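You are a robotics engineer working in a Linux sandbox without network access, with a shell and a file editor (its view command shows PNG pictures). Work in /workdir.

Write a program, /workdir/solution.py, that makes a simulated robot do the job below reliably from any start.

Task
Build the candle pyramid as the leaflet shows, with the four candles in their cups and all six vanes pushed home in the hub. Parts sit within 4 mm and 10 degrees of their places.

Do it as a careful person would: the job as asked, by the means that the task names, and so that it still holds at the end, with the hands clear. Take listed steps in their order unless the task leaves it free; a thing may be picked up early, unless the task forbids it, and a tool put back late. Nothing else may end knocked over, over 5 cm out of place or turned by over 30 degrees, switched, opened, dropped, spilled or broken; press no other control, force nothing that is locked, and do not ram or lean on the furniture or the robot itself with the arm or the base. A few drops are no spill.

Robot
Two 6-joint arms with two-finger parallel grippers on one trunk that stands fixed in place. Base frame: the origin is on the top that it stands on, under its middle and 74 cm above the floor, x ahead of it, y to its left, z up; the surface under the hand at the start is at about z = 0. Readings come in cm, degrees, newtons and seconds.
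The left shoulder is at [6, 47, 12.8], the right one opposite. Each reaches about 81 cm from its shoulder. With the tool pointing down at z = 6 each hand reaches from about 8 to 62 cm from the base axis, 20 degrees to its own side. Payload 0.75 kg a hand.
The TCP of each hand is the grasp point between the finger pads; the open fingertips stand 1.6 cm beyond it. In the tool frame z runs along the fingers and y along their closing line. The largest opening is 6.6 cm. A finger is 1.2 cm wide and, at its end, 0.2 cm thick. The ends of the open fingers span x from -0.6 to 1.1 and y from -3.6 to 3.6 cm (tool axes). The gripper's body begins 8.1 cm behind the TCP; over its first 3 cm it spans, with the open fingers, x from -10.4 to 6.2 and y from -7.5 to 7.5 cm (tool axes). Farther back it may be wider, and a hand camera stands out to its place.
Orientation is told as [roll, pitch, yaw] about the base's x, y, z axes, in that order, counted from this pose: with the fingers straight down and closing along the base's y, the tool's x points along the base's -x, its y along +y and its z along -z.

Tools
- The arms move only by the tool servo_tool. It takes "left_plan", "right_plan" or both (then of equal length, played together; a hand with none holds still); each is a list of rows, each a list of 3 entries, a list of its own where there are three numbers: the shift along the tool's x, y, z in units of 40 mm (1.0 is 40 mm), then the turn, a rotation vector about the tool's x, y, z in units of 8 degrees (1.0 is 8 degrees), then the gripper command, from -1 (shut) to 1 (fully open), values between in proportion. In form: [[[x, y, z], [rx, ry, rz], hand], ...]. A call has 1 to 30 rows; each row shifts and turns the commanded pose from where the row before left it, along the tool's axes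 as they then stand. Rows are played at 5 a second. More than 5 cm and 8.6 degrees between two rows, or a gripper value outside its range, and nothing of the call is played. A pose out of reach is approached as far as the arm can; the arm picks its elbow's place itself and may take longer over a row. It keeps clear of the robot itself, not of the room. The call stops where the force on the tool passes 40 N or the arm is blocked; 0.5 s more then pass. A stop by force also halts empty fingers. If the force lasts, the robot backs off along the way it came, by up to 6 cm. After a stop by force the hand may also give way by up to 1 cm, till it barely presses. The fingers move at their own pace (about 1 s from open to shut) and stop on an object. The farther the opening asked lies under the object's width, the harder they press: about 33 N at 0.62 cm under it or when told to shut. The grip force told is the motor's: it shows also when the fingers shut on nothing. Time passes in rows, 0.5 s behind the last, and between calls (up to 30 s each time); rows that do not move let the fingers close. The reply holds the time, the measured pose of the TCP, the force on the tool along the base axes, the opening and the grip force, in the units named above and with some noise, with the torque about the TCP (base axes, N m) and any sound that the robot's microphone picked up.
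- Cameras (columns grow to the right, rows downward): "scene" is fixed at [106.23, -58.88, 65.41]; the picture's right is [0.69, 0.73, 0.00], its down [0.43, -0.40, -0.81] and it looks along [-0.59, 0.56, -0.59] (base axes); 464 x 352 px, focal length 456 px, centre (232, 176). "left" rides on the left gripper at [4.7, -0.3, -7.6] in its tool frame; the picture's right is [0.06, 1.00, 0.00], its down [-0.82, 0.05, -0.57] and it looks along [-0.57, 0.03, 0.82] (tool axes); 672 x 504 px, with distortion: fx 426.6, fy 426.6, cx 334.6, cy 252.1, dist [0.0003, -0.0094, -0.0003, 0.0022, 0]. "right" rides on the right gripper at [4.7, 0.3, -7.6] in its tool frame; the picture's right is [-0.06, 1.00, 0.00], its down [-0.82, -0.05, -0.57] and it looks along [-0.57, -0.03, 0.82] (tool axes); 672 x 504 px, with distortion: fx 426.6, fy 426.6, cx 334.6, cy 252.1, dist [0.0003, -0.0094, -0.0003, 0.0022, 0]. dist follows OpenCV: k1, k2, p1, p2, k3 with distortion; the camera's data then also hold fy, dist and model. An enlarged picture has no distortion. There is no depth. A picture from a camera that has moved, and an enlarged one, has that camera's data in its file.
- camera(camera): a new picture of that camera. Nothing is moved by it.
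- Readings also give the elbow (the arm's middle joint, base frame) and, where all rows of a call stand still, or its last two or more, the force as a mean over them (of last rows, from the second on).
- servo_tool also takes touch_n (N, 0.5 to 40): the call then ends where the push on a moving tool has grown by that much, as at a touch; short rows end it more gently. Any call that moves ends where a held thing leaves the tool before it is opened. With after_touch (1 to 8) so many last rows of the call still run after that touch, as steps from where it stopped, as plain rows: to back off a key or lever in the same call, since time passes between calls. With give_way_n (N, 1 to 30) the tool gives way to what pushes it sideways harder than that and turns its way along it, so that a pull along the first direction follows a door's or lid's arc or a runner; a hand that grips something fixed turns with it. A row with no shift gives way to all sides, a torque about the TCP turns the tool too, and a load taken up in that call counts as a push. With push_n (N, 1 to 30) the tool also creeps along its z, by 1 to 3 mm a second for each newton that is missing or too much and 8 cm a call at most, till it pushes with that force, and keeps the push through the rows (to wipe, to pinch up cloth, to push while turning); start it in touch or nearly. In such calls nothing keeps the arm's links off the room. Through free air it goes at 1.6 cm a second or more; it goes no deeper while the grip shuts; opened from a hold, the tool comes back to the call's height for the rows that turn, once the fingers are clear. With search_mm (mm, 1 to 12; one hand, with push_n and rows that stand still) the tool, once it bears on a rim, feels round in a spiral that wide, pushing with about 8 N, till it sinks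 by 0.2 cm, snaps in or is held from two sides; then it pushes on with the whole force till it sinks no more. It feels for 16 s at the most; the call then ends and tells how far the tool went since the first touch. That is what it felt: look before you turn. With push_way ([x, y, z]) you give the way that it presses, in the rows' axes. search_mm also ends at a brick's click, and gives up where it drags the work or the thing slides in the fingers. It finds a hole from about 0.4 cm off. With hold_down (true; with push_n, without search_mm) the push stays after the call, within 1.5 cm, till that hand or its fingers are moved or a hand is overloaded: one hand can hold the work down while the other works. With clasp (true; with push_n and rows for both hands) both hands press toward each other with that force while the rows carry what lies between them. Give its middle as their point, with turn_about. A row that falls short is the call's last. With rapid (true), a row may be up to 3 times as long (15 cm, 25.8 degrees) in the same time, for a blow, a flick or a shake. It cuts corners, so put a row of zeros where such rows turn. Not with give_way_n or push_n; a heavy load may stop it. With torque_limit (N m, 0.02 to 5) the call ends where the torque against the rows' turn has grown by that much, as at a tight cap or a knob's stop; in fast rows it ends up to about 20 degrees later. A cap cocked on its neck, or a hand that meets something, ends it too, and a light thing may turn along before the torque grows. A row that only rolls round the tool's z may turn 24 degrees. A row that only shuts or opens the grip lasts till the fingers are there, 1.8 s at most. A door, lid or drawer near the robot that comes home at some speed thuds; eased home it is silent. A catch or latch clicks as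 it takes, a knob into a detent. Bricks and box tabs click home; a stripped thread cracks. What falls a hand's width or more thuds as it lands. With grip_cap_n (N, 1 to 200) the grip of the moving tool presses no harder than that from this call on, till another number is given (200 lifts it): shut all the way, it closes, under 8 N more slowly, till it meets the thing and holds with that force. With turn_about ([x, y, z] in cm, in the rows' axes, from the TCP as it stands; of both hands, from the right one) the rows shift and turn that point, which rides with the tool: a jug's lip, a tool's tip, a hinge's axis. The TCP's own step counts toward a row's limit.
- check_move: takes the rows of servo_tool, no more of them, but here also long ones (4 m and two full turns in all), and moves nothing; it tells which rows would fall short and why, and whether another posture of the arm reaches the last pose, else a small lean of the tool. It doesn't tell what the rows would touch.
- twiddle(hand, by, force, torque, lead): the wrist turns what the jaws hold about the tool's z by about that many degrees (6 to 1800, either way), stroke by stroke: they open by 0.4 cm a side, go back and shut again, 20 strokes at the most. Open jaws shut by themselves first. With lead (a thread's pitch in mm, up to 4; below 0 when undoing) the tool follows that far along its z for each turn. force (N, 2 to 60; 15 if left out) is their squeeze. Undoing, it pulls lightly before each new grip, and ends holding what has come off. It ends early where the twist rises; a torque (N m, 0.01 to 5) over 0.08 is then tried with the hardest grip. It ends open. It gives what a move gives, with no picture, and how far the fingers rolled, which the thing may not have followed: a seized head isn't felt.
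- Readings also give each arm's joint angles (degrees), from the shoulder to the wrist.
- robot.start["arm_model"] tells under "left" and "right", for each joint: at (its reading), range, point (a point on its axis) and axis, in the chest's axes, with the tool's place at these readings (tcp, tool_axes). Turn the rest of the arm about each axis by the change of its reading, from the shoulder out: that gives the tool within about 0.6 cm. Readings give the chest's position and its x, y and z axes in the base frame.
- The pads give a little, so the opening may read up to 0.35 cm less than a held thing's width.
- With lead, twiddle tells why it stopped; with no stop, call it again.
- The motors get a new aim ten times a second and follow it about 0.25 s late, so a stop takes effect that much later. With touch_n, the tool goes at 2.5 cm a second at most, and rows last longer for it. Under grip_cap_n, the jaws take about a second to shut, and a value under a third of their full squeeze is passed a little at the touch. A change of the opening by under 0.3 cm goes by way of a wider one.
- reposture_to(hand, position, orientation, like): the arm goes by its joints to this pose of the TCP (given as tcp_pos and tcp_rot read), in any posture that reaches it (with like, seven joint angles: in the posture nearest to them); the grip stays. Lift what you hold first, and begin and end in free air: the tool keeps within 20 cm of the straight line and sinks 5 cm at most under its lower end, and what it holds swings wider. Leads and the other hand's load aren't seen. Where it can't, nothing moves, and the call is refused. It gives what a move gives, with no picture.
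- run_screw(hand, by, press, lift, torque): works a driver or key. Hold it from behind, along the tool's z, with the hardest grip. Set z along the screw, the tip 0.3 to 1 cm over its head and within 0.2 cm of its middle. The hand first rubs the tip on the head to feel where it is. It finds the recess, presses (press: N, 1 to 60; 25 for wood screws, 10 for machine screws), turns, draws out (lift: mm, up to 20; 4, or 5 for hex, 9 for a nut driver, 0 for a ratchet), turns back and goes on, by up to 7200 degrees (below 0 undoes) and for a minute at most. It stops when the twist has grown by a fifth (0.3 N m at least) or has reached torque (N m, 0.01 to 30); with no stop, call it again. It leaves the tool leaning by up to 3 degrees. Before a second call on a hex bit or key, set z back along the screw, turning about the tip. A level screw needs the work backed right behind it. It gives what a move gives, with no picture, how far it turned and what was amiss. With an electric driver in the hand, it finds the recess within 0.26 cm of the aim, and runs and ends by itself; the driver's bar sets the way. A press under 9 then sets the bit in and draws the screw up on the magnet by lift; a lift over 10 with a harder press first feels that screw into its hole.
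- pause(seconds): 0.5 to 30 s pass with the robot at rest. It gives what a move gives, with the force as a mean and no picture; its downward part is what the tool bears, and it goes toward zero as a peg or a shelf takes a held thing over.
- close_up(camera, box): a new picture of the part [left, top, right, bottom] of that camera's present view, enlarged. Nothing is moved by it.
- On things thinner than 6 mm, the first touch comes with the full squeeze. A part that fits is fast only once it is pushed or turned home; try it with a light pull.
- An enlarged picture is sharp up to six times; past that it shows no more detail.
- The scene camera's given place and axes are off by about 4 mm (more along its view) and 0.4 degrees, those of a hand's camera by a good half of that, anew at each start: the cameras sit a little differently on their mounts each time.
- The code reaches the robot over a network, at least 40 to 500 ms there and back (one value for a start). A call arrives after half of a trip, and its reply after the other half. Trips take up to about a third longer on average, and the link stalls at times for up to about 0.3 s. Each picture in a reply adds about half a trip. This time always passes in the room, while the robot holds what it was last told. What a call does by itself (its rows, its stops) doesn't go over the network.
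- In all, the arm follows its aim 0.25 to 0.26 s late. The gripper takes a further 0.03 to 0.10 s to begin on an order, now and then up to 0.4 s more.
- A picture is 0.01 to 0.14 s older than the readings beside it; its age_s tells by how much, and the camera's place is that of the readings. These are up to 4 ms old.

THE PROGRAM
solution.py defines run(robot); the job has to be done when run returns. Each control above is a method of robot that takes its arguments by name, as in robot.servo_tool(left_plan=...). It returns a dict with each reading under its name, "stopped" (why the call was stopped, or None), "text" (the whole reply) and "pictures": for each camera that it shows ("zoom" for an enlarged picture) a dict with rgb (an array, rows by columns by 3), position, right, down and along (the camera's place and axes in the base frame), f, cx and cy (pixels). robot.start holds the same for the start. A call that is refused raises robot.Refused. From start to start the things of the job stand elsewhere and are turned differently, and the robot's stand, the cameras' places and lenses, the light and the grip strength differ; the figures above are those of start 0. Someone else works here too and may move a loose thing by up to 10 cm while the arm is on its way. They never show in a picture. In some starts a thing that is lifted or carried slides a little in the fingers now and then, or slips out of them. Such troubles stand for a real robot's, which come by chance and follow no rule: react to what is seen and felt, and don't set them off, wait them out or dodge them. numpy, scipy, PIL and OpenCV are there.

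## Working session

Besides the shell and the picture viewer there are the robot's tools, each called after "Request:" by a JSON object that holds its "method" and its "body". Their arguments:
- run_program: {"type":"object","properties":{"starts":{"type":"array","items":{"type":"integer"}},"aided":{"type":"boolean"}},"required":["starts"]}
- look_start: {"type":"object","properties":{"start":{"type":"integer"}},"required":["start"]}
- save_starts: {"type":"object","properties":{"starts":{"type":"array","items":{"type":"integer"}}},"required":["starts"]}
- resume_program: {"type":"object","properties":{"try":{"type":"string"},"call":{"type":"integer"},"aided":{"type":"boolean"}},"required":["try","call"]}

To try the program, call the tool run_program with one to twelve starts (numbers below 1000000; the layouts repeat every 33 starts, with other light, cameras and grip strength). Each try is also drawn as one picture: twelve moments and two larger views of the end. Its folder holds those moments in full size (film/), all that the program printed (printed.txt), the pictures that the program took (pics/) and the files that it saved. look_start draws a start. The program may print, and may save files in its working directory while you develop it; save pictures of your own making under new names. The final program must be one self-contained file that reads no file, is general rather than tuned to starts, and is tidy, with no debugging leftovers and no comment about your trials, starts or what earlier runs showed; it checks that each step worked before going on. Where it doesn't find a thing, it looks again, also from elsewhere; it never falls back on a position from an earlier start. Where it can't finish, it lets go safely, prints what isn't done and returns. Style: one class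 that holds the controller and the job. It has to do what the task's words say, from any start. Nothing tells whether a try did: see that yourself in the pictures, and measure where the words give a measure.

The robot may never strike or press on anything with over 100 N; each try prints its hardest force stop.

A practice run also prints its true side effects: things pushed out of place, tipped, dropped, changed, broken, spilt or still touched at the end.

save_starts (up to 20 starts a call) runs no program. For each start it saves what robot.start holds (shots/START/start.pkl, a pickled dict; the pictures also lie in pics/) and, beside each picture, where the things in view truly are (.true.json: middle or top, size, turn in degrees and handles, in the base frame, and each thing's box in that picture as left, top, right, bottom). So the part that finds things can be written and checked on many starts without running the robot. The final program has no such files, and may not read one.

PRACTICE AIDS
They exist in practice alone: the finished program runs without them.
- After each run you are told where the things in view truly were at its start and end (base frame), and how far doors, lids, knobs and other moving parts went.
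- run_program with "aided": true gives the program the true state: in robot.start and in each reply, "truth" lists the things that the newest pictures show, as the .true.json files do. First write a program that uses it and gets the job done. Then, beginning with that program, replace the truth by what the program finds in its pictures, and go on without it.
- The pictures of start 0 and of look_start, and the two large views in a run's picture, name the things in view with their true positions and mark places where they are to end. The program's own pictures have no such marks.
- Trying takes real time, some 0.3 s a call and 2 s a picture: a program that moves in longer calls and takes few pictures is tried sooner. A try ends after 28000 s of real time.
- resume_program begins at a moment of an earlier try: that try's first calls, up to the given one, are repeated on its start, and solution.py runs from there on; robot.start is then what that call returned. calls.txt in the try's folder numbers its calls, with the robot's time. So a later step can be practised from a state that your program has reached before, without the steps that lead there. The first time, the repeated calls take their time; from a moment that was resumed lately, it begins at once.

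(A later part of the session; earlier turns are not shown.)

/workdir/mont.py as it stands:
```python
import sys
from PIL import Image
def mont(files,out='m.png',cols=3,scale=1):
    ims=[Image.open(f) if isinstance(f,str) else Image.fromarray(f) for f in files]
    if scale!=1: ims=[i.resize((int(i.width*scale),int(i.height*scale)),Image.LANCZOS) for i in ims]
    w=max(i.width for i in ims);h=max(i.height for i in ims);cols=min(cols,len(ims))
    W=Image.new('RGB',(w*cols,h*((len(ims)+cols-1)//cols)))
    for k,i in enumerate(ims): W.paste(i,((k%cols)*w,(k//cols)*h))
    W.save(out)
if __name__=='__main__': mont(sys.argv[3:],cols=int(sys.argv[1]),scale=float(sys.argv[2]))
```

```bash
cd /workdir; cat src/d_state.py src/e_look.py
```

```text
# ---------------------------------------------------------------- the controller and the job

PLAY = spread(.04, .15)  # what the model of an arm leaves unexplained
FIT_NOISE = spread(.012, .12)  # what a fit to a picture cannot be better than
BACK_OFF = 4.5  # from how far the open hand comes straight at a part
DETOUR = 4.  # the cost of putting a part down and taking it again
LIFTS = np.array([(0, -7, 3, 0, 4, 0), (0, -16, 6, 0, 10, 0), (0, -30, 12, 0, 15, 0), (0, -35, 35, 0, 0, 0)])


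class Trouble(Exception):
    """A step did not work."""


class PyramidBuilder:
    """Keeps track of every body with a Kalman filter, plans and makes the moves, and does the job's steps.

    The bodies form a tree. Each has a pose in its parent's axes and six errors in the filter: shift and turn in
    its own axes, or, for an arm, the offsets of its joint readings."""

    def __init__(self, robot):
        self.robot, self.random = robot, np.random.default_rng(0)
        self.bodies, self.doubt = [], np.zeros((0, 0))
        self.scene = self.add_camera('scene', None, np.eye(4), spread((.3, .3, .6), .4))
        self.left, self.right = self.arms = [self.add_arm(name, side) for name, side in (('left', 1), ('right', -1))]
        self.board = self.add_body('board', None, shift(54), spread((3, 5, .03), (.03, .03, 1.5)), board_model())
        self.stand = self.add_body('stand', None, shift(30.5), spread((2, 4, .1), (.2, 1, 4)), stand_model())
        self.parts = []
        for sort in KINDS:
            for _ in range(sort.count):
                self.parts.append(self.add_body(sort.name, self.board, np.eye(4), PLAY, sort.model, sort))
        self.read(robot.start)

    # ------------------------------------------------------------ where everything is

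    def add_body(self, name, parent, local, doubt, model=None, sort=None):
        size = len(self.doubt)
        body = Record(name=name, parent=parent, local=local, model=model, kind=sort, known=sort is None, arm=None,
                      columns=slice(size, size + 6))
        self.bodies.append(body)
        self.doubt = np.pad(self.doubt, (0, 6))
        self.doubt[size:, size:] = doubt
        return body

    def add_camera(self, name, parent, carrier, doubt):
        picture = self.robot.start['pictures'][name]
        camera = self.add_body(name, parent, inverse(carrier) @ picture_pose(picture), doubt)
        camera.lens = make_view(picture)
        return camera

    def add_arm(self, name, side):
        start = self.robot.start
        arm = Record(name=name, side=side, offsets=np.zeros(6), q=read_joints(start, name), opening=6.6,
                     held=None, sag=SAG.copy(), aim=read_joints(start, name) - SAG, adrift=True,
                     shoulder=np.add(start['chest position'], start['arm_model'][name]['point'][1]))
        arm.base = self.add_body('base', None, np.eye(4), spread(.3, .4))
        arm.flange = self.add_body('flange', arm.base, np.eye(4), np.diag(np.radians([1.5, 1, 1, 3, 3, 4]) ** 2))
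        arm.flange.arm = arm
        arm.hand = self.add_body('hand', arm.flange, np.eye(4), PLAY)
        arm.camera = self.add_camera(name, arm.hand, read_pose(start, name), spread((.15, .15, .5), .25))
        return arm

    def place(self, body):
        """A body's pose in the base frame."""
        return np.eye(4) if body is None else self.place(body.parent) @ body.local

    def relative(self, body, other):
        """A body's pose in another's axes."""
        return inverse(self.place(other)) @ self.place(body)

    def rates(self, body):
        """How a body moves in the base frame with each of the filter's errors."""
        rates = np.zeros((6, len(self.doubt)))
        while body is not None:
            arm = body.arm
            own = joint_twists(joint_frames(arm.shoulder, arm.q + arm.offsets)) if arm else twists(body.local)
            rates[:, body.columns] = twists(self.place(body.parent)) @ own
            body = body.parent
        return rates

    def relative_rates(self, body, other):
        return twists(inverse(self.place(body))) @ (self.rates(body) - self.rates(other))

    def put(self, body, parent, local, doubt):
        """Forgets what was known of a body, and takes it to be here."""
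        body.parent, body.local, body.known = parent, local, True
        self.doubt[body.columns] = self.doubt[:, body.columns] = 0
        self.doubt[body.columns, body.columns] = doubt

    def attach(self, body, parent):
        """From now on a body moves with this parent."""
        change = np.eye(len(self.doubt))
        change[body.columns] = self.relative_rates(body, parent)
        self.doubt = change @ self.doubt @ change.T
        body.local, body.parent = self.relative(body, parent), parent

    def loosen(self, body, doubt):
        self.doubt[body.columns, body.columns] += doubt

    def correct(self, gain, step, certainty):
        """Takes in a measurement that is told in units of its own prior spread."""
        self.doubt -= gain @ (np.eye(len(step)) - np.linalg.inv(np.eye(len(step)) + certainty)) @ gain.T
        self.doubt = (self.doubt + self.doubt.T) / 2
        errors = gain @ step
        for body in self.bodies:
            if body.arm:
                body.arm.offsets += np.degrees(errors[body.columns])
                body.local = tool_pose(body.arm.shoulder, body.arm.q + body.arm.offsets)
            else:
                body.local = body.local @ nudge(errors[body.columns])

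    def assume(self, body, other, weights, misses, noise):
        """Takes in that some weighted sums of a body's shift and turn against another are these misses."""
        rates = weights @ self.relative_rates(body, other)
        root = np.linalg.cholesky(rates @ self.doubt @ rates.T + 1e-10 * np.eye(len(misses)))
        scaled = root / np.reshape(noise, (-1, 1))
        certainty = scaled.T @ scaled
        step = np.linalg.solve(certainty + np.eye(len(misses)), scaled.T @ (np.asarray(misses) / noise))
        self.correct(np.linalg.solve(root, rates @ self.doubt).T, step, certainty)

    def read(self, reply):
        """Takes in a reply's readings. The tool's pose is told more finely than the joints, so both are used."""
        self.reply = reply
        for arm in self.arms:
            q = read_joints(reply, arm.name)
            frames = joint_frames(arm.shoulder, q)
            miss = inverse(frames[-1]) @ read_pose(reply, arm.name)
            weights = np.r_[np.full(3, 100.), np.full(3, 1300.)]
            rates = weights[:, None] * (twists(inverse(frames[-1])) @ joint_twists(frames))
            misses = weights * np.r_[miss[:3, 3], rotation_vector(miss)]
            q += np.degrees(np.linalg.solve(rates.T @ rates + 1700. ** 2 * np.eye(6), rates.T @ misses))
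            kept, columns = np.exp(-norm(q - arm.q) / 25), arm.hand.columns
            self.doubt[columns] *= kept
            self.doubt[:, columns] *= kept
            self.loosen(arm.hand, PLAY * (1 - kept ** 2))
            arm.hand.local = nudge(kept * np.r_[arm.hand.local[:3, 3], rotation_vector(arm.hand.local)])
            arm.q, arm.gap = q, max(round(float(reply[arm.name + '_finger_gap']), 2), 0.)
            arm.flange.local = tool_pose(arm.shoulder, q + arm.offsets)
            arm.hand.model = fingers_model(arm.gap)
        return reply

    def arm_solids(self, arm, q=None):
        """An arm's links and gripper as they are, or in another posture."""
        frames = [arm.base.local @ T for T in joint_frames(arm.shoulder, (arm.q if q is None else q) + arm.offsets)]
        return [(UPPER_ARM_MODEL, frames[1]), (FOREARM_MODEL, frames[3]),
                (gripper_model(round(arm.gap, 1)), frames[6] @ arm.hand.local)]

    def other(self, arm):
        return self.left if arm is self.right else self.right

    def solids(self, without=()):
        """The models and poses of all that is known, but for some bodies or arms."""
        things = [body for body in [self.board, self.stand] + self.parts if body.known and body not in without]
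        return ([(body.model, self.place(body)) for body in things]
                + [solid for arm in self.arms if arm not in without for solid in self.arm_solids(arm)])

    # ------------------------------------------------------------ looking

    def picture(self, camera, points=None):
        """A new view, enlarged round some points where that shows them better."""
        lens, zoom = camera.lens, 1
        if points is not None:
            points = carry(inverse(self.place(camera)), points)
            pixels = project(lens, points)
            low, high = np.clip((pixels.min(0), pixels.max(0)), 0, lens.size)
            zoom = min(6., (lens.size / (high - low + 1)).min(), FINEST * np.median(points[:, 2]) / lens.f)
        if zoom > 1.3:
            half = lens.size / zoom / 2
            middle = np.clip((low + high) / 2, half, lens.size - half)
            reply = self.robot.close_up(camera=camera.name, box=np.r_[middle - half, middle + half].tolist())
        else:
            reply = self.robot.camera(camera=camera.name)
        view = make_view(self.read(reply)['pictures']['zoom' if zoom > 1.3 else camera.name])
        self.find_cast(view, camera)
        return view

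    def find_cast(self, view, camera):
        """Tells a picture's colour cast from the board."""
        eye = inverse(self.place(camera))
        grid = np.stack(np.meshgrid(np.arange(-15, 16, 1.5), np.arange(-39, 40, 1.5), BOARD_TOP + .05), -1).reshape(-1, 3)
        points = carry(eye @ self.place(self.board), grid)
        points = points[inside(view, project(view, points)) & (points[:, 2] > 3)]
        points = points[::len(points) // 200 + 1]
        if len(points) > 30:
            points = points[~hidden(points, gather_slices([(model, eye @ T) for model, T in self.solids()]))]
        if len(points) > 30:
            columns, rows = project(view, points).astype(int).T
            camera.lens.cast = np.median(tints(cv2.blur(view.rgb, (3, 3))[rows, columns]), 1) - BOARD_TINTS
        view.cast = camera.lens.cast

    def panorama(self):
        """The scene camera's view, put together from enlarged pictures where it shows the work place."""
        wide, zoom = self.picture(self.scene), 3
        view = enlarged(wide, zoom)
        grid = np.stack(np.meshgrid(np.arange(-24, 23, 2), np.arange(-46, 47, 2), (0, 6)), -1).reshape(-1, 3)
        pixels = project(wide, carry(self.relative(self.board, self.scene), grid))
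        tile = wide.size / (zoom + 1)
        for corner in tile * [(i, j) for i in range(zoom + 1) for j in range(zoom + 1)]:
            if ((pixels > corner) & (pixels < corner + tile)).all(1).sum() > 8:
                reply = self.robot.close_up(camera='scene', box=np.r_[corner, corner + tile].tolist())
                paste(view, make_view(reply['pictures']['zoom']))
        return view

    def hiders(self, camera, body):
        """A function that gives the slices that may hide a body, for each pose of it in the camera's axes."""
        eye = inverse(self.place(camera))
        own = [arm for arm in self.arms if body is arm.hand]
        others = [(model, eye @ T) for model, T in self.solids([body] + own)]
        spheres = np.array([carry(T, model.middle) for model, T in others]), np.array([m.radius for m, _ in others])

        def slices(T):
            middle = carry(T, body.model.middle)
            along = np.clip(spheres[0] @ unit(middle), 0, norm(middle))
            near = norm(spheres[0] - along[:, None] * unit(middle), axis=1) < spheres[1] + body.model.radius
            return gather_slices([(body.model, T)] + [solid for solid, close in zip(others, near) if close])
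        return slices

    def try_fit(self, view, camera, body):
        """Fits a body to a view, within what the filter leaves open; the result can be given to take_fit."""
        rates = self.relative_rates(body, camera)
        root = np.linalg.cholesky(rates @ self.doubt @ rates.T + FIT_NOISE)
        result = fit(view, body.model, self.relative(body, camera), root, self.hiders(camera, body), self.random)
        if result:
            result.gain = np.linalg.solve(root, rates @ self.doubt).T
        return result

    def take_fit(self, result):
        self.correct(result.gain, result.z, result.certainty)

    def track(self, view, camera, body, least=.6):
        """Follows a body in a view. True: seen; False: not there; None: this view cannot tell."""
        result = self.try_fit(view, camera, body)
        if result is None or result.length < 2.5:
            return None
        if result.score < least:
            return False if result.share > .3 else None
        self.take_fit(result)
        return True

    def look(self, camera, bodies, points=None):
        """Takes a picture of some bodies, or of these points of them, and follows them in it."""
        if points is None:
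            points = np.concatenate([carry(self.place(body), body.model.corners) for body in bodies])
        view = self.picture(camera, np.concatenate([points + way for way in (*np.eye(3), *-np.eye(3))]))
        return [self.track(view, camera, body) for body in bodies]

    def overlaps(self, body, T):
        """Whether a part with this pose in the board's axes would be where a known one is."""
        dots = carry(self.place(self.board) @ T, body.model.dots[::4])
        return any((distances(boxes([(other.model, self.place(other))]), dots) < .7).mean() > .4
                   for other in self.parts if other.known and other is not body)

    def unexplained(self, view, camera, sort, region):
        """Lines of sight (board's axes) to patches in a kind's colour that no known thing accounts for."""
        board = self.relative(self.board, camera)
        corners = carry(board, region)
        distance = np.median(np.maximum(corners[:, 2], 10))
        part = window(view, project(view, corners), 0, min(1, 7 * distance / view.f))
        if part is None:
            return []
        spots = colour_spots(part, sort.material, sort.mark_size * part.f / distance)
        eye, rays = inverse(board)[:3, 3], sight_lines(part, spots) @ board[:3, :3]
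        spots = eye + rays * ((BOARD_TOP + 1.5 - eye[2]) / np.minimum(rays[:, 2], -.05))[:, None]
        wanted = ((spots[:, :2] > region.min(0)[:2]) & (spots[:, :2] < region.max(0)[:2])).all(1)
        known = [(body.model, self.relative(body, camera)) for body in self.parts + [self.stand] if body.known]
        wanted[wanted] = ~hidden(carry(board, spots + 2.5 * rays)[wanted], gather_slices(known))
        return unit(distinct(spots[wanted], 1, sort.mark_size, 24) - eye) if wanted.any() else []

    def guesses(self, view, camera, sort, ray, tumbled):
        """The best rough poses (board's axes) of a part whose mark is on a line of sight, with their scores."""
        board = self.relative(self.board, camera)
        eye = inverse(board)[:3, 3]
        spot = carry(board, eye + ray * (BOARD_TOP + 1.5 - eye[2]) / ray[2])
        scale = min(1., 11 * spot[2] / view.f)
        part = window(view, project(view, spot[None]), (2 * sort.model.radius + 2) * view.f / spot[2], scale)
        if part is None:
            return []

        def rate(rotations):
            poses = [board @ T for R in rotations for T in resting_poses(sort, eye, ray, R)]
            rated = [rough_score(part, sort.model, T) for T in poses]
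            return sorted([(score, inverse(board) @ T) for score, T in rated], key=lambda pair: -pair[0])

        if not tumbled:
            step = np.clip(110 / sort.model.radius, 12, 20)
            return rate([turn(EZ, a) @ R for R in sort.rests for a in np.arange(0, sort.period, step)])[:4]
        rotations = [turn(EZ, a) @ turn(EY, np.degrees(np.arccos(b))) @ turn(EZ, c)
                     for a, b, c in self.random.uniform((0, -1, 0), (360, 1, 360), (2000, 3))]
        rated = rate([R for R in rotations if can_lie(sort.model, R)][:500])
        for count, angle in ((16, 13), (8, 7)):
            rated = rate([turn(self.random.normal(size=3), angle * (k > 0)) @ T[:3, :3]
                          for _, T in rated[:count] for k in range(16)])
        return rated[:4]

    def try_place(self, view, camera, body, T, free, wide=False):
        """Fits a part from a rough pose in the board's axes, flat on what it lies on or free to tilt."""
        doubt = spread((.7, .7, .5), (13, 13, 10)) if free else spread((.6, .6, .03), (.3, .3, 7))
        if wide:
            along = T[:2, :3] @ np.cov(body.model.corners.T) @ T[:2, :3].T
            doubt[:2, :2] += .12 * along
        axes = twists(inverse(T) @ shift(*carry(T, body.model.middle)))
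        self.put(body, self.board, T, axes @ doubt @ axes.T)
        result = self.try_fit(view, camera, body)
        body.known = False
        if result and result.share > .25 and can_lie(body.model, self.relative(camera, self.board) @ result.pose):
            eye = self.relative(camera, self.board)
            result.place, result.free = eye @ result.pose, free or abs(T[2, :3]).max() < .99
            if not free:
                ray = result.place[:3, 3] - eye[:3, 3]
                yaw = np.degrees(rotation_vector(result.place @ inverse(T))[2])
                result.place = pose(turn(EZ, yaw) @ T[:3, :3], eye[:3, 3] + ray * (T[2, 3] - eye[2, 3]) / ray[2])
            return result

    def polish(self, view, camera, body, T, free):
        """Fits a part again and again from a rough pose, in the end free to tilt if that fits clearly better."""
        best = self.try_place(view, camera, body, T, free, wide=True)
        for free in (free, True, True, True):
            if not best or best.score < .42:
                break
            T = best.place.copy()
            if free:
                T[:3, 3] = grounded(body.model, T, self.relative(camera, self.board)[:3, 3])
            result = self.try_place(view, camera, body, T, free)
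            if result and result.score > best.score + (.05 if free and not best.free else -.01):
                best = result
            elif free:
                break
        return best

    def adopt(self, view, camera, sort, results, least):
        """Takes the best fits that do not overlap for missing parts of a kind."""
        for result in sorted(filter(None, results), key=lambda result: -result.score):
            body = next(iter(self.missing(sort)), None)
            if body and result.score > least and not self.overlaps(body, result.place):
                result = self.try_place(view, camera, body, result.place, result.free)
                if result and result.score > least - .06:
                    body.known = True
                    self.take_fit(result)
                    LOG(body.name, 'adopt', result.free, round(result.score, 2), np.round(result.parts, 2))

    def missing(self, sort):
        return [body for body in self.parts if body.kind is sort and not body.known]

    def search(self, view, camera, sort, region, thorough=True):
        """Looks for the missing parts of a kind in a region that is given in the board's axes."""
        results = []
        for tumbled, least in ((False, .8), (True, .68))[:1 + thorough]:
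            missing = self.missing(sort)
            if missing:
                rays = self.unexplained(view, camera, sort, region)[:6 if tumbled else None]
                guesses = [guess for ray in rays for guess in self.guesses(view, camera, sort, ray, tumbled)]
                guesses = sorted(guesses, key=lambda guess: -guess[0])[:3 * len(missing) + 6]
                results += [self.polish(view, camera, missing[0], T, tumbled) for _, T in guesses]
                self.adopt(view, camera, sort, results, least)

    def survey(self):
        """Finds the board, the leaflet's stand and the parts in the scene camera's pictures."""
        view = self.panorama()
        small = window(view, np.array([(0, 0), view.size]), 0, .5)
        stores = joined([(sort.model, T) for sort in KINDS for T in STORES.get(sort.name, [])])
        for body, model in ((self.board, stores), (self.board, self.board.model), (self.stand, self.stand.model)):
            kept, body.model = body.model, model
            result = self.try_fit(view if model is stores else small, self.scene, body)
            body.model = kept
            LOG(body.name, result.score, result.parts)
            self.take_fit(result)
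            self.loosen(body, spread((.3, .3, 0), (0, 0, .3)))
        self.find_cast(view, self.scene)
        for sort in KINDS:
            results = [self.try_place(view, self.scene, self.missing(sort)[0], T, False) for T in STORES.get(sort.name, [])]
            self.adopt(view, self.scene, sort, results, .7)
        for thorough in (False, True):
            for sort in KINDS:
                self.search(view, self.scene, sort, WORK_PLACE, thorough)
```

```bash
cd /workdir; cat src/f_plan.py; cat exp/lib.py
```

```text
    # ------------------------------------------------------------ planning

    def postures(self, arm, T):
        """The joint readings at which the hand truly has this pose, or each of these."""
        return joint_angles(arm.shoulder, inverse(arm.base.local) @ T @ inverse(arm.hand.local)) - arm.offsets

    def hand_pose(self, arm, q):
        return arm.base.local @ tool_pose(arm.shoulder, q + arm.offsets) @ arm.hand.local

    def obstacles(self, without=(), extra=()):
        """The boxes round the table and all that is known, but for some bodies or arms."""
        return boxes([(TABLE_MODEL, self.place(self.board)), *self.solids(without), *extra])

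    def spaces(self, arm, q, gap, bounds):
        """How far from the boxes the hand's points are in a posture; the forearm's space counts as the palm's."""
        frames = joint_frames(arm.shoulder, q + arm.offsets)
        points = carry(arm.base.local @ frames[-1] @ arm.hand.local, hand_points(gap))
        fingers = 2 * len(FINGER_POINTS)
        spaces = np.r_[distances(bounds, points[:fingers], 3), distances(bounds, points[fingers:], 3.5)]
        forearm = carry(arm.base.local, np.linspace(frames[2][:3, 3], frames[3][:3, 3], 9))
        spaces[-1] = min(spaces[-1], distances(bounds, forearm, 8).min() - 4.5)
        return spaces

    def clearance(self, arm, q, gap, bounds, load=None):
        """The least room to spare round an arm in a posture; load gives points of a thing in its hand."""
        room = (self.spaces(arm, q, gap, bounds) - HAND_ROOM).min()
        return room if load is None else min(room, distances(bounds, carry(self.hand_pose(arm, q), load), 3).min())

    def route(self, arm, goal):
        """A few postures that lead to the goal on straight lines in the joints, clear of everything and, away
        from both ends, above whatever may lie on the board."""
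        bounds, gap = self.obstacles([arm, arm.held]), max(arm.gap, arm.opening)
        load = arm.held and carry(arm.held.local, outline_points(arm.held.model))
        lows = np.concatenate([hand_points(gap)[::7], load if arm.held else np.zeros((1, 3))])
        hands = [self.hand_pose(arm, q) for q in (arm.q, goal)]
        rooms = [self.clearance(arm, q, gap, bounds, load) for q in (arm.q, goal)]

        def allowed(q):
            hand = self.hand_pose(arm, q)
            aways = [norm(carry(hand, lows)[:, :2] - carry(end, lows)[:, :2], axis=1).max() for end in hands]
            height = min(9.5, *(carry(end, lows)[:, 2].min() - .5 + .45 * max(away - 3, 0) for end, away in zip(hands, aways)))
            room = min(1.8, *(min(r - .1, .7 * r) + .15 * away for r, away in zip(rooms, aways)))
            return carry(hand, lows)[:, 2].min() > height and self.clearance(arm, q, gap, bounds, load) > room

        def free(a, b):
            count = int(travel(b - a) / 2) + 1
            return all(allowed(a + (b - a) * k / count) for k in sorted(range(1, count + 1), key=lambda k: k % 5))

        seeds = [arm.q, goal, (arm.q + goal) / 2]
        nodes = seeds[:2] + [q + lift for q in seeds for lift in LIFTS]
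        for _ in range(4):
            nodes[2:] = np.clip(nodes[2:], JOINT_LOW, JOINT_HIGH)
            queue, paths = [(0., 0., 0, 0)], {}
            while queue:
                _, length, node, before = heapq.heappop(queue)
                if node in paths or (node and not free(nodes[before], nodes[node])):
                    continue
                paths[node] = paths.get(before, []) + [nodes[node]]
                if node == 1:
                    return paths[1][1:]
                for k, q in enumerate(nodes):
                    longer = length + travel(q - nodes[node]) + 6
                    heapq.heappush(queue, (longer + travel(goal - q), longer, k, node))
            nodes += [seeds[k % 3] + self.random.normal((0, -12, 10, 0, 5, 0), (10, 12, 15, 15, 15, 20)) for k in range(18)]
        raise Trouble(f'the {arm.name} arm finds no clear way')

    def station(self, body, parent, places, way, costs=0., seat=False):
        """Where a part may be taken or left: its possible poses in a parent's axes, with their costs, and the
        way (base frame) along which it leaves or arrives."""
        return Record(body=body, parent=parent, places=places, poses=self.place(parent) @ places, way=np.array(way, float),
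                      costs=np.broadcast_to(costs, len(places)), seat=seat, bounds=self.obstacles([body, *self.arms]),
                      options={})

    def roughly_clear(self, hands, bounds):
        """Which of many hand poses are worth a closer check."""
        clear = np.ones(len(hands), bool)
        for *middle, radius in HAND_BALLS[::-1]:
            points = hands[clear, :3, :3] @ middle + hands[clear, :3, 3]
            clear[clear] = distances(bounds, points, radius + .1) > radius if len(points) else False
        return clear

    def options(self, arm, station, tools):
        """The costs of having the hand at each tool pose of a part at each pose of a station, room aside."""
        if (arm, id(tools)) not in station.options:
            wrists = (tools @ (0, 0, -HAND_LENGTH, 1)) @ station.poses[:, :3].transpose(0, 2, 1)
            near = (norm(wrists - arm.shoulder, axis=2) < 62) & (wrists[..., 2] > 4)
            ks, gs = np.nonzero(near)
            hands = station.poses[ks] @ tools[gs]
            keep = np.isfinite(strain(self.postures(arm, hands)))
            keep[keep] = self.roughly_clear(hands[keep], station.bounds)
            stops = hands[keep], hands[keep] @ shift(z=-BACK_OFF), shift(*station.way) @ hands[keep]
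            postures = np.array([self.postures(arm, T) for T in stops])
            strains, smooth = strain(postures), np.abs(postures - postures[0]).max((0, 2), initial=0) < 65
            costs = np.full(near.shape, np.inf)
            costs[ks[keep], gs[keep]] = np.where(smooth, (strains.max(0) + strains[0]) / 2, np.inf)
            station.options[arm, id(tools)] = Record(costs=costs + station.costs[:, None], checked=set(), tools=tools)
        return station.options[arm, id(tools)]

    def cramp(self, arm, station, T, grips, grip, hand):
        """The cost of what little room a hand has that comes to a part at T and goes the station's way."""
        own, ease, gap = boxes([(station.body.model, T)]), np.inf, grips.gaps[grip]
        for back in (0, 1.2, 2.6, BACK_OFF):
            U = hand @ shift(z=-back)
            ease = min(ease, 2 * (distances(own, carry(U, hand_points(gap)), 2) / HAND_ROOM).min())
            if ease < 1:
                return np.inf
            ease = min(ease, (self.spaces(arm, self.postures(arm, U), gap, station.bounds) / HAND_ROOM).min())
        for part in np.linspace(1, 0, int(norm(station.way) / 2) + 2, endpoint=False):
            if ease < 1:
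                return np.inf
            q = self.postures(arm, shift(*station.way * part) @ hand)
            ease = min(ease, (self.spaces(arm, q, grips.widths[grip], station.bounds) / HAND_ROOM).min())
        turned = hand @ inverse(grips.held[grip])
        if norm(turned - T) > .01:
            points = carry(turned, outline_points(station.body.model))
            points[:, 2] = np.maximum(points[:, 2], BOARD_TOP + .6)
            ease = min(ease, distances(station.bounds, points).min() * 8)
        return 4 * max(1 - ease / 4.5, 0) ** 2 if ease >= 1 else np.inf

    def easiest(self, arm, station, grips, tools, grip, limit):
        """The cheapest of a station's poses for a grip, with its cost; the room is checked only as far as needed."""
        options = self.options(arm, station, tools)
        costs = options.costs[:, grip]
        while True:
            k = costs.argmin()
            if costs[k] >= limit or (k, grip) in options.checked:
                return k, costs[k]
            costs[k] += self.cramp(arm, station, station.poses[k], grips, grip, station.poses[k] @ tools[grip])
            options.checked.add((k, grip))

    def plan_carry(self, start, goal, limit=np.inf):
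        """The best way for one hand to bring a part from one station to another, if one costs less than limit."""
        grips, plan = start.body.kind.grips, None
        for arm in self.arms:
            takes = self.options(arm, start, grips.poses).costs.min(0) + grips.costs
            if takes.min() >= limit:
                continue
            puts = self.options(arm, goal, grips.held).costs.min(0) + np.where(grips.seats | (not goal.seat), 0, np.inf)
            for grip in np.argsort(takes + puts):
                if takes[grip] + puts[grip] >= limit:
                    break
                i, take = self.easiest(arm, start, grips, grips.poses, grip, limit - puts[grip] - grips.costs[grip])
                take += grips.costs[grip]
                if take + puts[grip] < limit:
                    k, put = self.easiest(arm, goal, grips, grips.held, grip, limit - take)
                    if take + put < limit:
                        limit = take + put
                        plan = Record(arm=arm, start=start, first=i, goal=goal, last=k, grip=grip, cost=limit)
        return plan

    def rests(self, body):
        """Free places on the board where a part can be put down for the time being, those for both hands first."""
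        sort = body.kind
        bounds = boxes([(other.model, self.relative(other, self.board)) for other in self.parts + [self.stand]
                        if other.known and other is not body])
        found = []
        for x in np.arange(-13, 12, 4):
            for y in np.arange(-32, 33, 4):
                spot = carry(self.place(self.board), (x, y, 0))
                far = max(norm(spot - arm.shoulder) for arm in self.arms)
                for yaw in np.arange(0, min(sort.period, 180), 30):
                    R = turn(EZ, yaw) @ sort.rests[0]
                    T = pose(R, (x, y, BOARD_TOP + ((sort.model.middle - sort.model.corners) @ R[2]).max()) - R @ sort.model.middle)
                    points = carry(T, outline_points(sort.model))
                    room = distances(bounds, points).min()
                    if room > 1.8 and (np.abs(points[:, :2]) < (15.5, 39)).all() and (points[:, 1] > -17).all():
                        found.append((max(far - 66, 0) + 1.5 * (5 - room), len(found), T))
        return [T for *_, T in sorted(found)]

    def plan_job(self, start, goal):
        """The first move that brings a part toward its seat: straight there, or to a place for a better grip."""
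        body = start.body
        plan = self.plan_carry(start, goal, 14.)
        limit = plan.cost - DETOUR if plan else 25.
        for count, T in enumerate(self.rests(body)[:150]):
            if limit < 1.5 or (plan and count > 12 * (limit > 4) + 3):
                break
            rest = self.station(body, self.board, T @ body.kind.alike, (0, 0, 3))
            second = self.plan_carry(rest, goal, limit)
            first = second and self.plan_carry(start, rest, limit - second.cost)
            if first:
                plan, limit = first, first.cost + second.cost - .3
                plan.then = second
        return plan
import glob,sys,pickle,time,os
os.environ['OPENBLAS_NUM_THREADS']='1'
sys.path.insert(0,'/workdir')
def LOG(*a): print(*a)
exec(compile(''.join(open(f).read() for f in sorted(glob.glob('/workdir/src/[a-y]_*.py'))),'/workdir/exp/_all.py','exec'))
open('/workdir/exp/_all.py','w').write(''.join(open(f).read() for f in sorted(glob.glob('/workdir/src/[a-y]_*.py'))))
np.set_printoptions(precision=2,suppress=True,linewidth=200)
from mont import mont
def draw(view,placed,scale=1,slices=None,color=(0,255,255)):
    im=cv2.resize(view.rgb,None,fx=scale,fy=scale,interpolation=cv2.INTER_CUBIC)
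    sl=slices or gather_slices(placed)
    for m,T in placed:
        e=edge_points(view,m,T,sl,1500,4/scale)
        if e is None: continue
        for u,o in zip(project(view,carry(T,e.local)),e.outline):
            u=(u+.5)*scale-.5;im[min(int(round(u[1])),im.shape[0]-1),min(int(round(u[0])),im.shape[1]-1)]=color if o else (255,0,255)
    return im
NAME={'pyramid foot':'foot','tree turntable':'turntable','turned post':'post','pyramid yoke':'yoke','brass shaft':'shaft','small beeswax candle':'candle','vane hub':'hub','pyramid vane':'vane'}
```

```bash
cd /workdir; cat src/b_view.py src/c_fit.py
```

```text
# ---------------------------------------------------------------- pictures

def project(view, points):
    """Pixels and depths of points given in the camera's axes."""
    depth = np.maximum(points[..., 2], .5)
    x, y = points[..., 0] / depth, points[..., 1] / depth
    if view.dist is not None:
        k1, k2, p1, p2, k3 = view.dist
        r2 = np.minimum(x * x + y * y, 1.5)
        radial = 1 + r2 * (k1 + r2 * (k2 + r2 * k3))
        x, y = (x * radial + 2 * p1 * x * y + p2 * (r2 + 2 * x * x), y * radial + p1 * (r2 + 2 * y * y) + 2 * p2 * x * y)
    return np.stack([view.cx + view.f * x, view.cy + view.fy * y], -1)


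def picture_pose(picture):
    u, _, vt = np.linalg.svd(np.array([picture['right'], picture['down'], picture['along']], float).T)
    return pose(u @ vt, picture['position'])


def make_view(picture, cast=(0., 0.)):
    rgb = np.ascontiguousarray(picture['rgb'][..., :3])
    return Record(rgb=rgb, size=np.array(rgb.shape[1::-1]), f=picture['f'], fy=picture.get('fy', picture['f']),
                  cx=picture['cx'] - .5, cy=picture['cy'] - .5, dist=picture.get('dist'), cast=cast)


def sight_lines(view, pixels):
    return unit(np.c_[(pixels - (view.cx, view.cy)) / (view.f, view.fy), np.ones(len(pixels))])


def inside(view, pixels, margin=0.):
    return ((pixels >= margin) & (pixels <= view.size - 1 - margin)).all(-1)


def gather_slices(placed, everything=False):
    """The convex slices of (model, pose) pairs in a camera's axes, but for those that the camera is in."""
    planes = [m.planes @ T[:3, :3].T for m, T in placed]
    levels = np.concatenate([m.levels + p @ T[:3, 3] for (m, T), p in zip(placed, planes)])
    keep = (levels < 0).any(1) | everything
    return Record(planes=np.concatenate(planes)[keep], levels=levels[keep],
                  centres=np.concatenate([carry(T, m.centres) for m, T in placed])[keep],
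                  radii=np.concatenate([m.radii for m, _ in placed])[keep])


def hidden(points, slices):
    """Which points a camera at the origin cannot see for the slices."""
    reach = norm(points, axis=1)
    rays = points / reach[:, None]
    along = rays @ slices.centres.T
    near = ((slices.centres ** 2).sum(1) - along ** 2 < slices.radii ** 2) & (along - slices.radii < reach[:, None])
    ray, piece = np.nonzero(near)
    rate = (slices.planes[piece] @ rays[ray, :, None])[..., 0]
    meet = (slices.levels[piece] - .012) / np.where(np.abs(rate) < 1e-9, 1e-9, rate)
    enter = np.where(rate < 0, meet, 0).max(1, initial=0)
    leave = np.minimum(np.where(rate >= 0, meet, np.inf).min(1, initial=np.inf), reach[ray] - .03)
    out = np.zeros(len(points), bool)
    out[ray[enter < leave]] = True
    return out


def edge_points(view, model, T, slices, most=220, spacing=3.):
    """Evenly spread points on the visible edges of a model whose pose in the camera's axes is T."""
    eye = inverse(T)[:3, 3]
    edges = model.edges
    sight = unit(eye - edges[:, 0])
    facing = (edges[:, 2:] * sight[:, None]).sum(2)
    outline = (facing[:, 0] > 0) != (facing[:, 1] > 0)
    index = np.nonzero(outline | (model.sharp & (facing.min(1) > .12)))[0]
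    ends = carry(T, edges[index, :2])
    pixels = project(view, ends)
    seen = (ends[..., 2].min(1) > 1) & (pixels.max(1) > 0).all(1) & (pixels.min(1) < view.size).all(1)
    length = np.minimum(norm(pixels[:, 1] - pixels[:, 0], axis=1), view.size[0]) * seen
    total = np.cumsum(length)
    count = int(min(most, total[-1] / spacing)) if len(total) else 0
    if count < 1:
        return None
    marks = (np.arange(count) + .5) / count * total[-1]
    k = np.searchsorted(total, marks)
    part = ((total[k] - marks) / length[k])[:, None]
    points = ends[k, 0] * part + ends[k, 1] * (1 - part)
    keep = inside(view, project(view, points), 2)
    possible = keep.sum()
    if slices is not None:
        keep[keep] = ~hidden(points[keep], slices)
    if not keep.any():
        return None
    k, points, part = k[keep], points[keep], part[keep]
    way = unit(pixels[k, 1] - pixels[k, 0])
    normals = np.stack([way[:, 1], -way[:, 0]], 1)
    edge = index[k]
    outward = project(view, points + .02 * (edges[edge, 2] + edges[edge, 3]) @ T[:3, :3].T) - project(view, points)
    normals *= np.where((outward * normals).sum(1) < 0, -1, 1)[:, None]
    return Record(local=carry(inverse(T), points), normals=normals, outline=outline[edge], edge=edge, part=part,
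                  material=model.edge_material[edge], step=total[-1] / count, share=len(k) / max(possible, 1))


def pixel_rates(view, points):
    """How pixels move with a small shift and turn of their points, all in the camera's axes: n x 2 x 6."""
    x, y, z = points.T
    zero, x, y = np.zeros_like(z), x / z, y / z
    return view.f * np.stack([np.stack([1 / z, zero, -x / z, -x * y, 1 + x * x, -y], 1),
                              np.stack([zero, 1 / z, -y / z, -1 - y * y, x * y, x], 1)], 1)


def edge_profiles(view, pixels, normals, reach):
    """Colour contrast across each edge point, at every half pixel up to reach on both sides."""
    offsets = np.arange(-2 * reach - 2, 2 * reach + 3) / 2
    along = np.stack([-normals[:, 1], normals[:, 0]], 1)
    spots = (pixels[:, None, None] + offsets[None, None, :, None] * normals[:, None, None]
             + np.array([-1.2, 0, 1.2])[None, :, None, None] * along[:, None, None]).astype(np.float32)
    colours = cv2.remap(view.tone, spots.reshape(-1, len(offsets), 2), None, cv2.INTER_LINEAR,
                        borderMode=cv2.BORDER_REPLICATE).reshape(len(pixels), 3, len(offsets), 3).mean(1)
    return offsets[1:-1], norm(colours[:, 2:] - colours[:, :-2], axis=2)


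def edge_peaks(offsets, contrast):
    """Places and strengths of the contrast's peaks; strength 0 where there is none."""
    before, here, after = contrast[:, :-2], contrast[:, 1:-1], contrast[:, 2:]
    peak = (here > before) & (here >= after)
    places = offsets[1:-1] + .25 * (after - before) / np.where(peak, 2 * here - before - after, np.inf)
    return places, here * peak


def tone_of(rgb):
    """The picture in channels in which a change of hue counts for more than a shadow."""
    root = np.sqrt(cv2.GaussianBlur(rgb, (0, 0), .6).astype(np.float32) + 8)
    return cv2.transform(root, np.array([[.33, .33, .33], [1, -1, 0], [.4, .4, -.8]], np.float32))


def tints(rgb):
    """How much redder than green, and how much greener than blue, as logarithms."""
    logs = np.log(rgb.astype(np.float32) + 6)
    return logs[..., 0] - logs[..., 1], logs[..., 1] - logs[..., 2]


# For each material the soft limits of its hue, its saturation (the board's is 0.55) and its brightness.
ANY = -999, -998, 998, 999
COLOURS = {PALE: ((-25, 0, 32, 42), (.03, .1, .4, .62), (30, 70, 998, 999)),
           RED: ((54, 68, 105, 125), (.25, .5, 998, 999), (12, 30, 998, 999)),
           BRASS: ((-10, 5, 30, 42), (.62, .9, 998, 999), ANY),
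           WAX: ((-8, 3, 26, 34), (.75, 1.05, 998, 999), (30, 60, 998, 999)),
           DARK: ((33, 41, 64, 115), (.12, .27, .95, 1.25), (20, 45, 998, 999)),
           WHITE: (ANY, (-2, -1, .13, .26), (80, 140, 998, 999)),
           GREEN: ((-110, -80, -22, -8), (.2, .45, 998, 999), (10, 25, 998, 999)),
           BLACK: (ANY, ANY, (-2, -1, 55, 95)),
           BOARD: ((12, 21, 32, 40), (.33, .48, .8, 1.05), (30, 70, 998, 999))}
COLOUR_TABLES = [np.array([np.interp(steps, COLOURS[m][k], (0, 1, 1, 0)) for m in sorted(COLOURS)], np.float32).T
                 for k, steps in enumerate((np.arange(-180, 181), np.arange(361) / 100, np.arange(256)))]
BOARD_TINTS = np.array([.25, .5])
TELLING = np.array([.35, 1, .5, 1, 1, .7, 1, 1, 1])


def material_chances(view, materials=slice(None)):
    rgb = cv2.GaussianBlur(view.rgb, (0, 0), .7)
    red, yellow = tints(rgb)
    red, yellow = red - view.cast[0], yellow - view.cast[1]
    steps = np.degrees(np.arctan2(red, yellow)) + 180, np.minimum(np.hypot(red, yellow) * 100, 360), rgb.max(2)
    hue, saturation, brightness = (t[:, materials][s.astype(np.int32)] for t, s in zip(COLOUR_TABLES, steps))
    return hue * saturation * brightness


def window(view, pixels, margin, scale=1.):
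    """The part of a view round these pixels, made ready for fitting; None if next to nothing is left."""
    low = np.clip(pixels.min(0) - margin, 0, view.size).astype(int)
    high = np.clip(pixels.max(0) + margin, 0, view.size).astype(int)
    size = ((high - low) * scale).astype(int)
    if size.min() < 20:
        return None
    rgb = cv2.resize(view.rgb[low[1]:high[1], low[0]:high[0]], tuple(size), interpolation=cv2.INTER_AREA)
    kx, ky = size / (high - low)
    return Record(rgb=rgb, size=size, f=view.f * kx, fy=view.fy * ky, cx=(view.cx + .5 - low[0]) * kx - .5,
                  cy=(view.cy + .5 - low[1]) * ky - .5, dist=view.dist, cast=view.cast, tone=tone_of(rgb), maps={})


def enlarged(view, zoom):
    return Record(rgb=cv2.resize(view.rgb, None, fx=zoom, fy=zoom), size=view.size * zoom, f=view.f * zoom,
                  fy=view.fy * zoom, cx=(view.cx + .5) * zoom - .5, cy=(view.cy + .5) * zoom - .5, dist=None,
                  cast=view.cast)


def paste(view, tile):
    """Copies a sharper view of the same camera into a view, at that view's exposure."""
    k = view.f / tile.f
    move = np.array([[k, 0, view.cx - k * tile.cx], [0, k, view.cy - k * tile.cy]])
    rgb = cv2.warpAffine(tile.rgb, move, tuple(view.size), borderMode=cv2.BORDER_REPLICATE)
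    (left, top), (right, bottom) = np.maximum(np.round([move @ (-.5, -.5, 1), move @ (*(tile.size - .5), 1)] + np.array(.5)), 0).astype(int)
    old, new = view.rgb[top:bottom, left:right], rgb[top:bottom, left:right]
    light = [cv2.blur(part.astype(np.float32) + 10, (61, 61)) for part in (old, new)]
    old[:] = np.clip(new * light[0] / light[1], 0, 255)


# ---------------------------------------------------------------- fitting models to a picture

FINEST = 26.  # pixels for each cm; sharper pictures are shrunk to this
JITTER = np.array([(x, y) for x in np.linspace(-5, 5, 5) for y in np.linspace(-5, 5, 5)])[:, None]


def clue_maps(view, level):
    """Edge direction and material maps of the picture shrunk by 2 ** level, as rows of one table."""
    if level not in view.maps:
        if level == 0:
            gx, gy = (cv2.Sobel(view.tone, cv2.CV_32F, a, 1 - a, scale=.25) for a in (1, 0))
            total = np.ones((1, 3), np.float32)
            xx, yy, xy = (cv2.transform(a * b, total) for a, b in ((gx, gx), (gy, gy), (gx, gy)))
            scale = 1 / (xx + yy + .25)
            sharp = np.dstack([(xx - yy) * scale, 2 * xy * scale, material_chances(view)])
        else:
            clue_maps(view, level - 1)
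            finer = view.maps[level - 1][0]
            sharp = finer[:-1:2] + finer[1::2]
            sharp = (sharp[:, :-1:2] + sharp[:, 1::2]) / 4
            sharp[..., :2] *= 1.35
        view.maps[level] = sharp, cv2.GaussianBlur(sharp, (5, 5), .9)
    return view.maps[level][1]


def look_up(view, level, pixels, channels):
    table = clue_maps(view, level)
    height, width, depth = table.shape
    cells = ((pixels + .5) * .5 ** level).astype(np.int32)
    within = (pixels[..., 0] >= 0) & (pixels[..., 1] >= 0) & (cells[..., 0] < width) & (cells[..., 1] < height)
    index = (cells[..., 1] * width + cells[..., 0]) * depth * within
    return [table.ravel()[index + c] * within for c in channels]


def skin_dots(view, model, T, slices, most=90):
    """Visible dots on a model's skin, in the camera's axes, with their materials."""
    points = carry(T, model.dots)
    keep = ((model.dot_normals @ T[:3, :3].T * unit(points)).sum(1) < -.3) & (points[:, 2] > 1)
    keep &= inside(view, project(view, points))
    keep[keep] = ~hidden(points[keep], slices)
    index = np.nonzero(keep)[0]
    index = index[np.linspace(0, len(index) - 1, min(most, len(index))).astype(int)]
    return points[index], model.dot_material[index]


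def clue_score(view, level, edge_pixels, normals, dot_pixels, materials):
    """How well outlines and colours agree with the picture; leading axes count the guesses."""
    score = 0.
    if normals.shape[-2]:
        a, b = look_up(view, level, edge_pixels, (0, 1))
        score = (a * (normals[..., 0] ** 2 - normals[..., 1] ** 2) + b * 2 * normals[..., 0] * normals[..., 1]).mean(-1)
    if len(materials):
        weight = TELLING[materials]
        score = score + look_up(view, level, dot_pixels, (2 + materials,))[0] @ weight / weight.sum()
    return score


def clues(view, model, T, slices, edge_count, dot_count):
    """Edge points with their normals and skin dots with their materials, in the camera's axes."""
    edges = edge_points(view, model, T, slices, edge_count, 2.)
    return edges and (carry(T, edges.local), edges.normals, *skin_dots(view, model, T, slices, dot_count))


def sweep(view, model, T, root, slices, random):
    """Searches widely for a model near T; root's columns span its likely errors, as twists in its own axes.

    Returns a few distinct answers, in units of these columns."""
    seen, width = clues(view, model, T, slices, 170, 80), root.shape[1]
    if seen is None:
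        return []
    points, normals, dots, materials = seen
    pixels, rates = project(view, points), pixel_rates(view, points) @ twists(T) @ root
    dots, dot_rates = project(view, dots), pixel_rates(view, dots) @ twists(T) @ root
    _, sway, modes = np.linalg.svd(rates.reshape(-1, width) / np.sqrt(len(pixels)), full_matrices=False)
    modes, sway = modes[sway > .6][:8], sway[sway > .6][:8]
    if not len(sway) or sway[0] < 1.5:
        return []
    start = np.concatenate([pixels, dots]).astype(np.float32)
    moves = (np.concatenate([rates, dot_rates]) @ modes.T).reshape(-1, len(sway)).T.astype(np.float32)
    normals = normals.astype(np.float32)

    def score(guesses, level):
        at = start + (guesses.astype(np.float32) @ moves).reshape(len(guesses), -1, 2)
        return (clue_score(view, level, at[:, :len(pixels)], normals, at[:, len(pixels):], materials)
                - .012 * (guesses ** 2).sum(1))

    size = np.sqrt(pixels.var(0).sum())
    top = int(np.clip(np.log2(min(sway[0] / 2.5, size / 4) + .1), 0, 4))
    count = int(np.clip(np.prod(np.maximum(1, 2.5 * sway / 2 ** top)) * 20, 200, 2500))
    guesses = random.normal(size=(count, len(sway))) * 1.35
    guesses[0] = 0
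    families = None
    for level in range(top, -1, -1):
        step = np.minimum(2. ** level / sway, .6)
        if families is None:
            families = distinct(guesses[np.argsort(-score(guesses, level))[:200]], sway, 2.5 * 2 ** level, 10)
        for scale in (1.1, .6):
            tries = families[:, None] + random.normal(size=(len(families), 36, len(sway))) * step * scale
            tries[:, 0] = families
            values = score(tries.reshape(-1, len(sway)), level).reshape(len(families), -1)
            best = np.take_along_axis(tries, np.argsort(-values, 1)[:, :4, None], 1)
            families = (best * np.array([.4, .3, .2, .1])[:, None]).sum(1)
        values = score(families, level)
        families = distinct(families[np.argsort(-values)][:(values > values.max() - .25).sum()], sway, 2.5, 7)
    return list(families[:3] @ modes)


def distinct(guesses, sway, apart, most):
    kept = [guesses[0]]
    for guess in guesses[1:]:
        if len(kept) < most and norm((np.array(kept) - guess) * sway, axis=1).min() > apart:
            kept.append(guess)
    return np.array(kept)


def edge_matches(view, model, T, slices, reach):
    """The picture's edges next to a model's: for each point its offsets, strengths and rate of change."""
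    edges = edge_points(view, model, T, slices)
    if edges is None:
        return None
    points = carry(T, edges.local)
    edges.places, strength = edge_peaks(*edge_profiles(view, project(view, points), edges.normals, reach))
    edges.strength = np.maximum(strength - .15, 0) / (strength + .6)
    edges.rates = (edges.normals[:, None] @ pixel_rates(view, points))[:, 0]
    return edges


def pick_edges(edges, expected, slack):
    """For each point the offset of the likeliest edge near the expected one, and a weight for it."""
    fit = edges.strength / (1 + ((edges.places - expected[:, None]) / slack) ** 2) ** 2
    best = fit.argmax(1)[:, None]
    return np.take_along_axis(edges.places, best, 1)[:, 0], np.take_along_axis(fit, best, 1)[:, 0]


def refine(view, model, T, root, start, slices):
    """Draws a model onto the nearest edges, from start (in units of root's columns) on, and rates the outcome."""
    z = start.copy()
    for reach, slack in ((5, 2.5), (3, 1.3), (2, .8)):
        U = T @ nudge(root @ z)
        edges = edge_matches(view, model, U, slices, reach)
        if edges is None:
            return None
        rates, step = edges.rates @ twists(U) @ root, np.zeros_like(z)
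        for _ in range(3):
            offsets, support = pick_edges(edges, rates @ step, slack)
            weighted = rates.T * support * min(edges.step / 8, 1) * 9 / (1 + slack)
            step = np.linalg.solve(weighted @ rates + np.eye(len(z)), weighted @ offsets - z)
        z += step
    U = T @ nudge(root @ z)
    dots, materials = skin_dots(view, model, U, slices)
    colour = clue_score(view, 0, np.zeros((0, 2)), np.zeros((0, 2)), project(view, dots), materials)
    found = np.minimum(pick_edges(edges, rates @ step, 2.)[1] / .3, 1)
    slight = .1 * len(found) * np.eye(len(z))
    possible = np.linalg.inv(np.linalg.cholesky(rates.T @ rates + slight))
    weakest = np.linalg.eigvalsh(possible @ ((rates.T * found) @ rates + found.mean() * slight) @ possible.T)[0]
    return Record(z=z, pose=U, certainty=weighted @ rates, share=edges.share, parts=(found.mean(), weakest, colour),
                  length=len(found) * edges.step * U[2, 3] / view.f,
                  score=float(.45 * found.mean() + .3 * weakest + .25 * colour))


def fit(view, model, T, root, slices, random):
    """The best fit of a model that is expected at T in the camera's axes; None where it cannot be seen."""
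    corners = carry(T, model.corners[::max(1, len(model.corners) // 60)])
    corners = corners[corners[:, 2] > 1]
    if not len(corners):
        return None
    sway = np.sqrt(((pixel_rates(view, corners) @ twists(T) @ root) ** 2).sum((1, 2)).mean())
    scale = min(1., FINEST * np.median(corners[:, 2]) / view.f)
    part = window(view, project(view, corners), 3 * sway + 16 / scale, scale)
    if part is None:
        return None
    starts = sweep(part, model, T, root, slices(T), random)
    if len(starts) < 2:
        starts.append(np.zeros(root.shape[1]))
    fits = [refine(part, model, T, root, z, slices(T @ nudge(root @ z))) for z in starts]
    return max(filter(None, fits), key=lambda f: f.score - .004 * f.z @ f.z, default=None)


def colour_spots(view, material, size):
    """The middles of patches of a material that are about size pixels wide, the clearest first."""
    chance = cv2.GaussianBlur(material_chances(view, [material])[..., 0], (0, 0), max(size / 3.2, .8))
    reach = 2 * int(max(size * .6, 2)) + 1
    rows, columns = np.nonzero((chance == cv2.dilate(chance, np.ones((reach, reach), np.uint8))) & (chance > .28))
    spots = np.c_[columns, rows][np.argsort(-chance[rows, columns])]
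    return spots[np.sort(np.unique(spots // (reach // 2), axis=0, return_index=True)[1])].astype(float)


def rough_score(view, model, T):
    """How well a rough pose (camera's axes) agrees with the picture, and that pose moved onto it."""
    seen = clues(view, model, T, gather_slices([(model, T)]), 70, 50)
    if not seen or len(seen[0]) < 12:
        return 0., T
    points, normals, dots, materials = seen
    scores = clue_score(view, 1, project(view, points) + JITTER, normals, project(view, dots) + JITTER, materials)
    return scores.max() * min(1, len(points) / 30), shift(*JITTER[scores.argmax(), 0] * T[2, 3] / view.f) @ T
```

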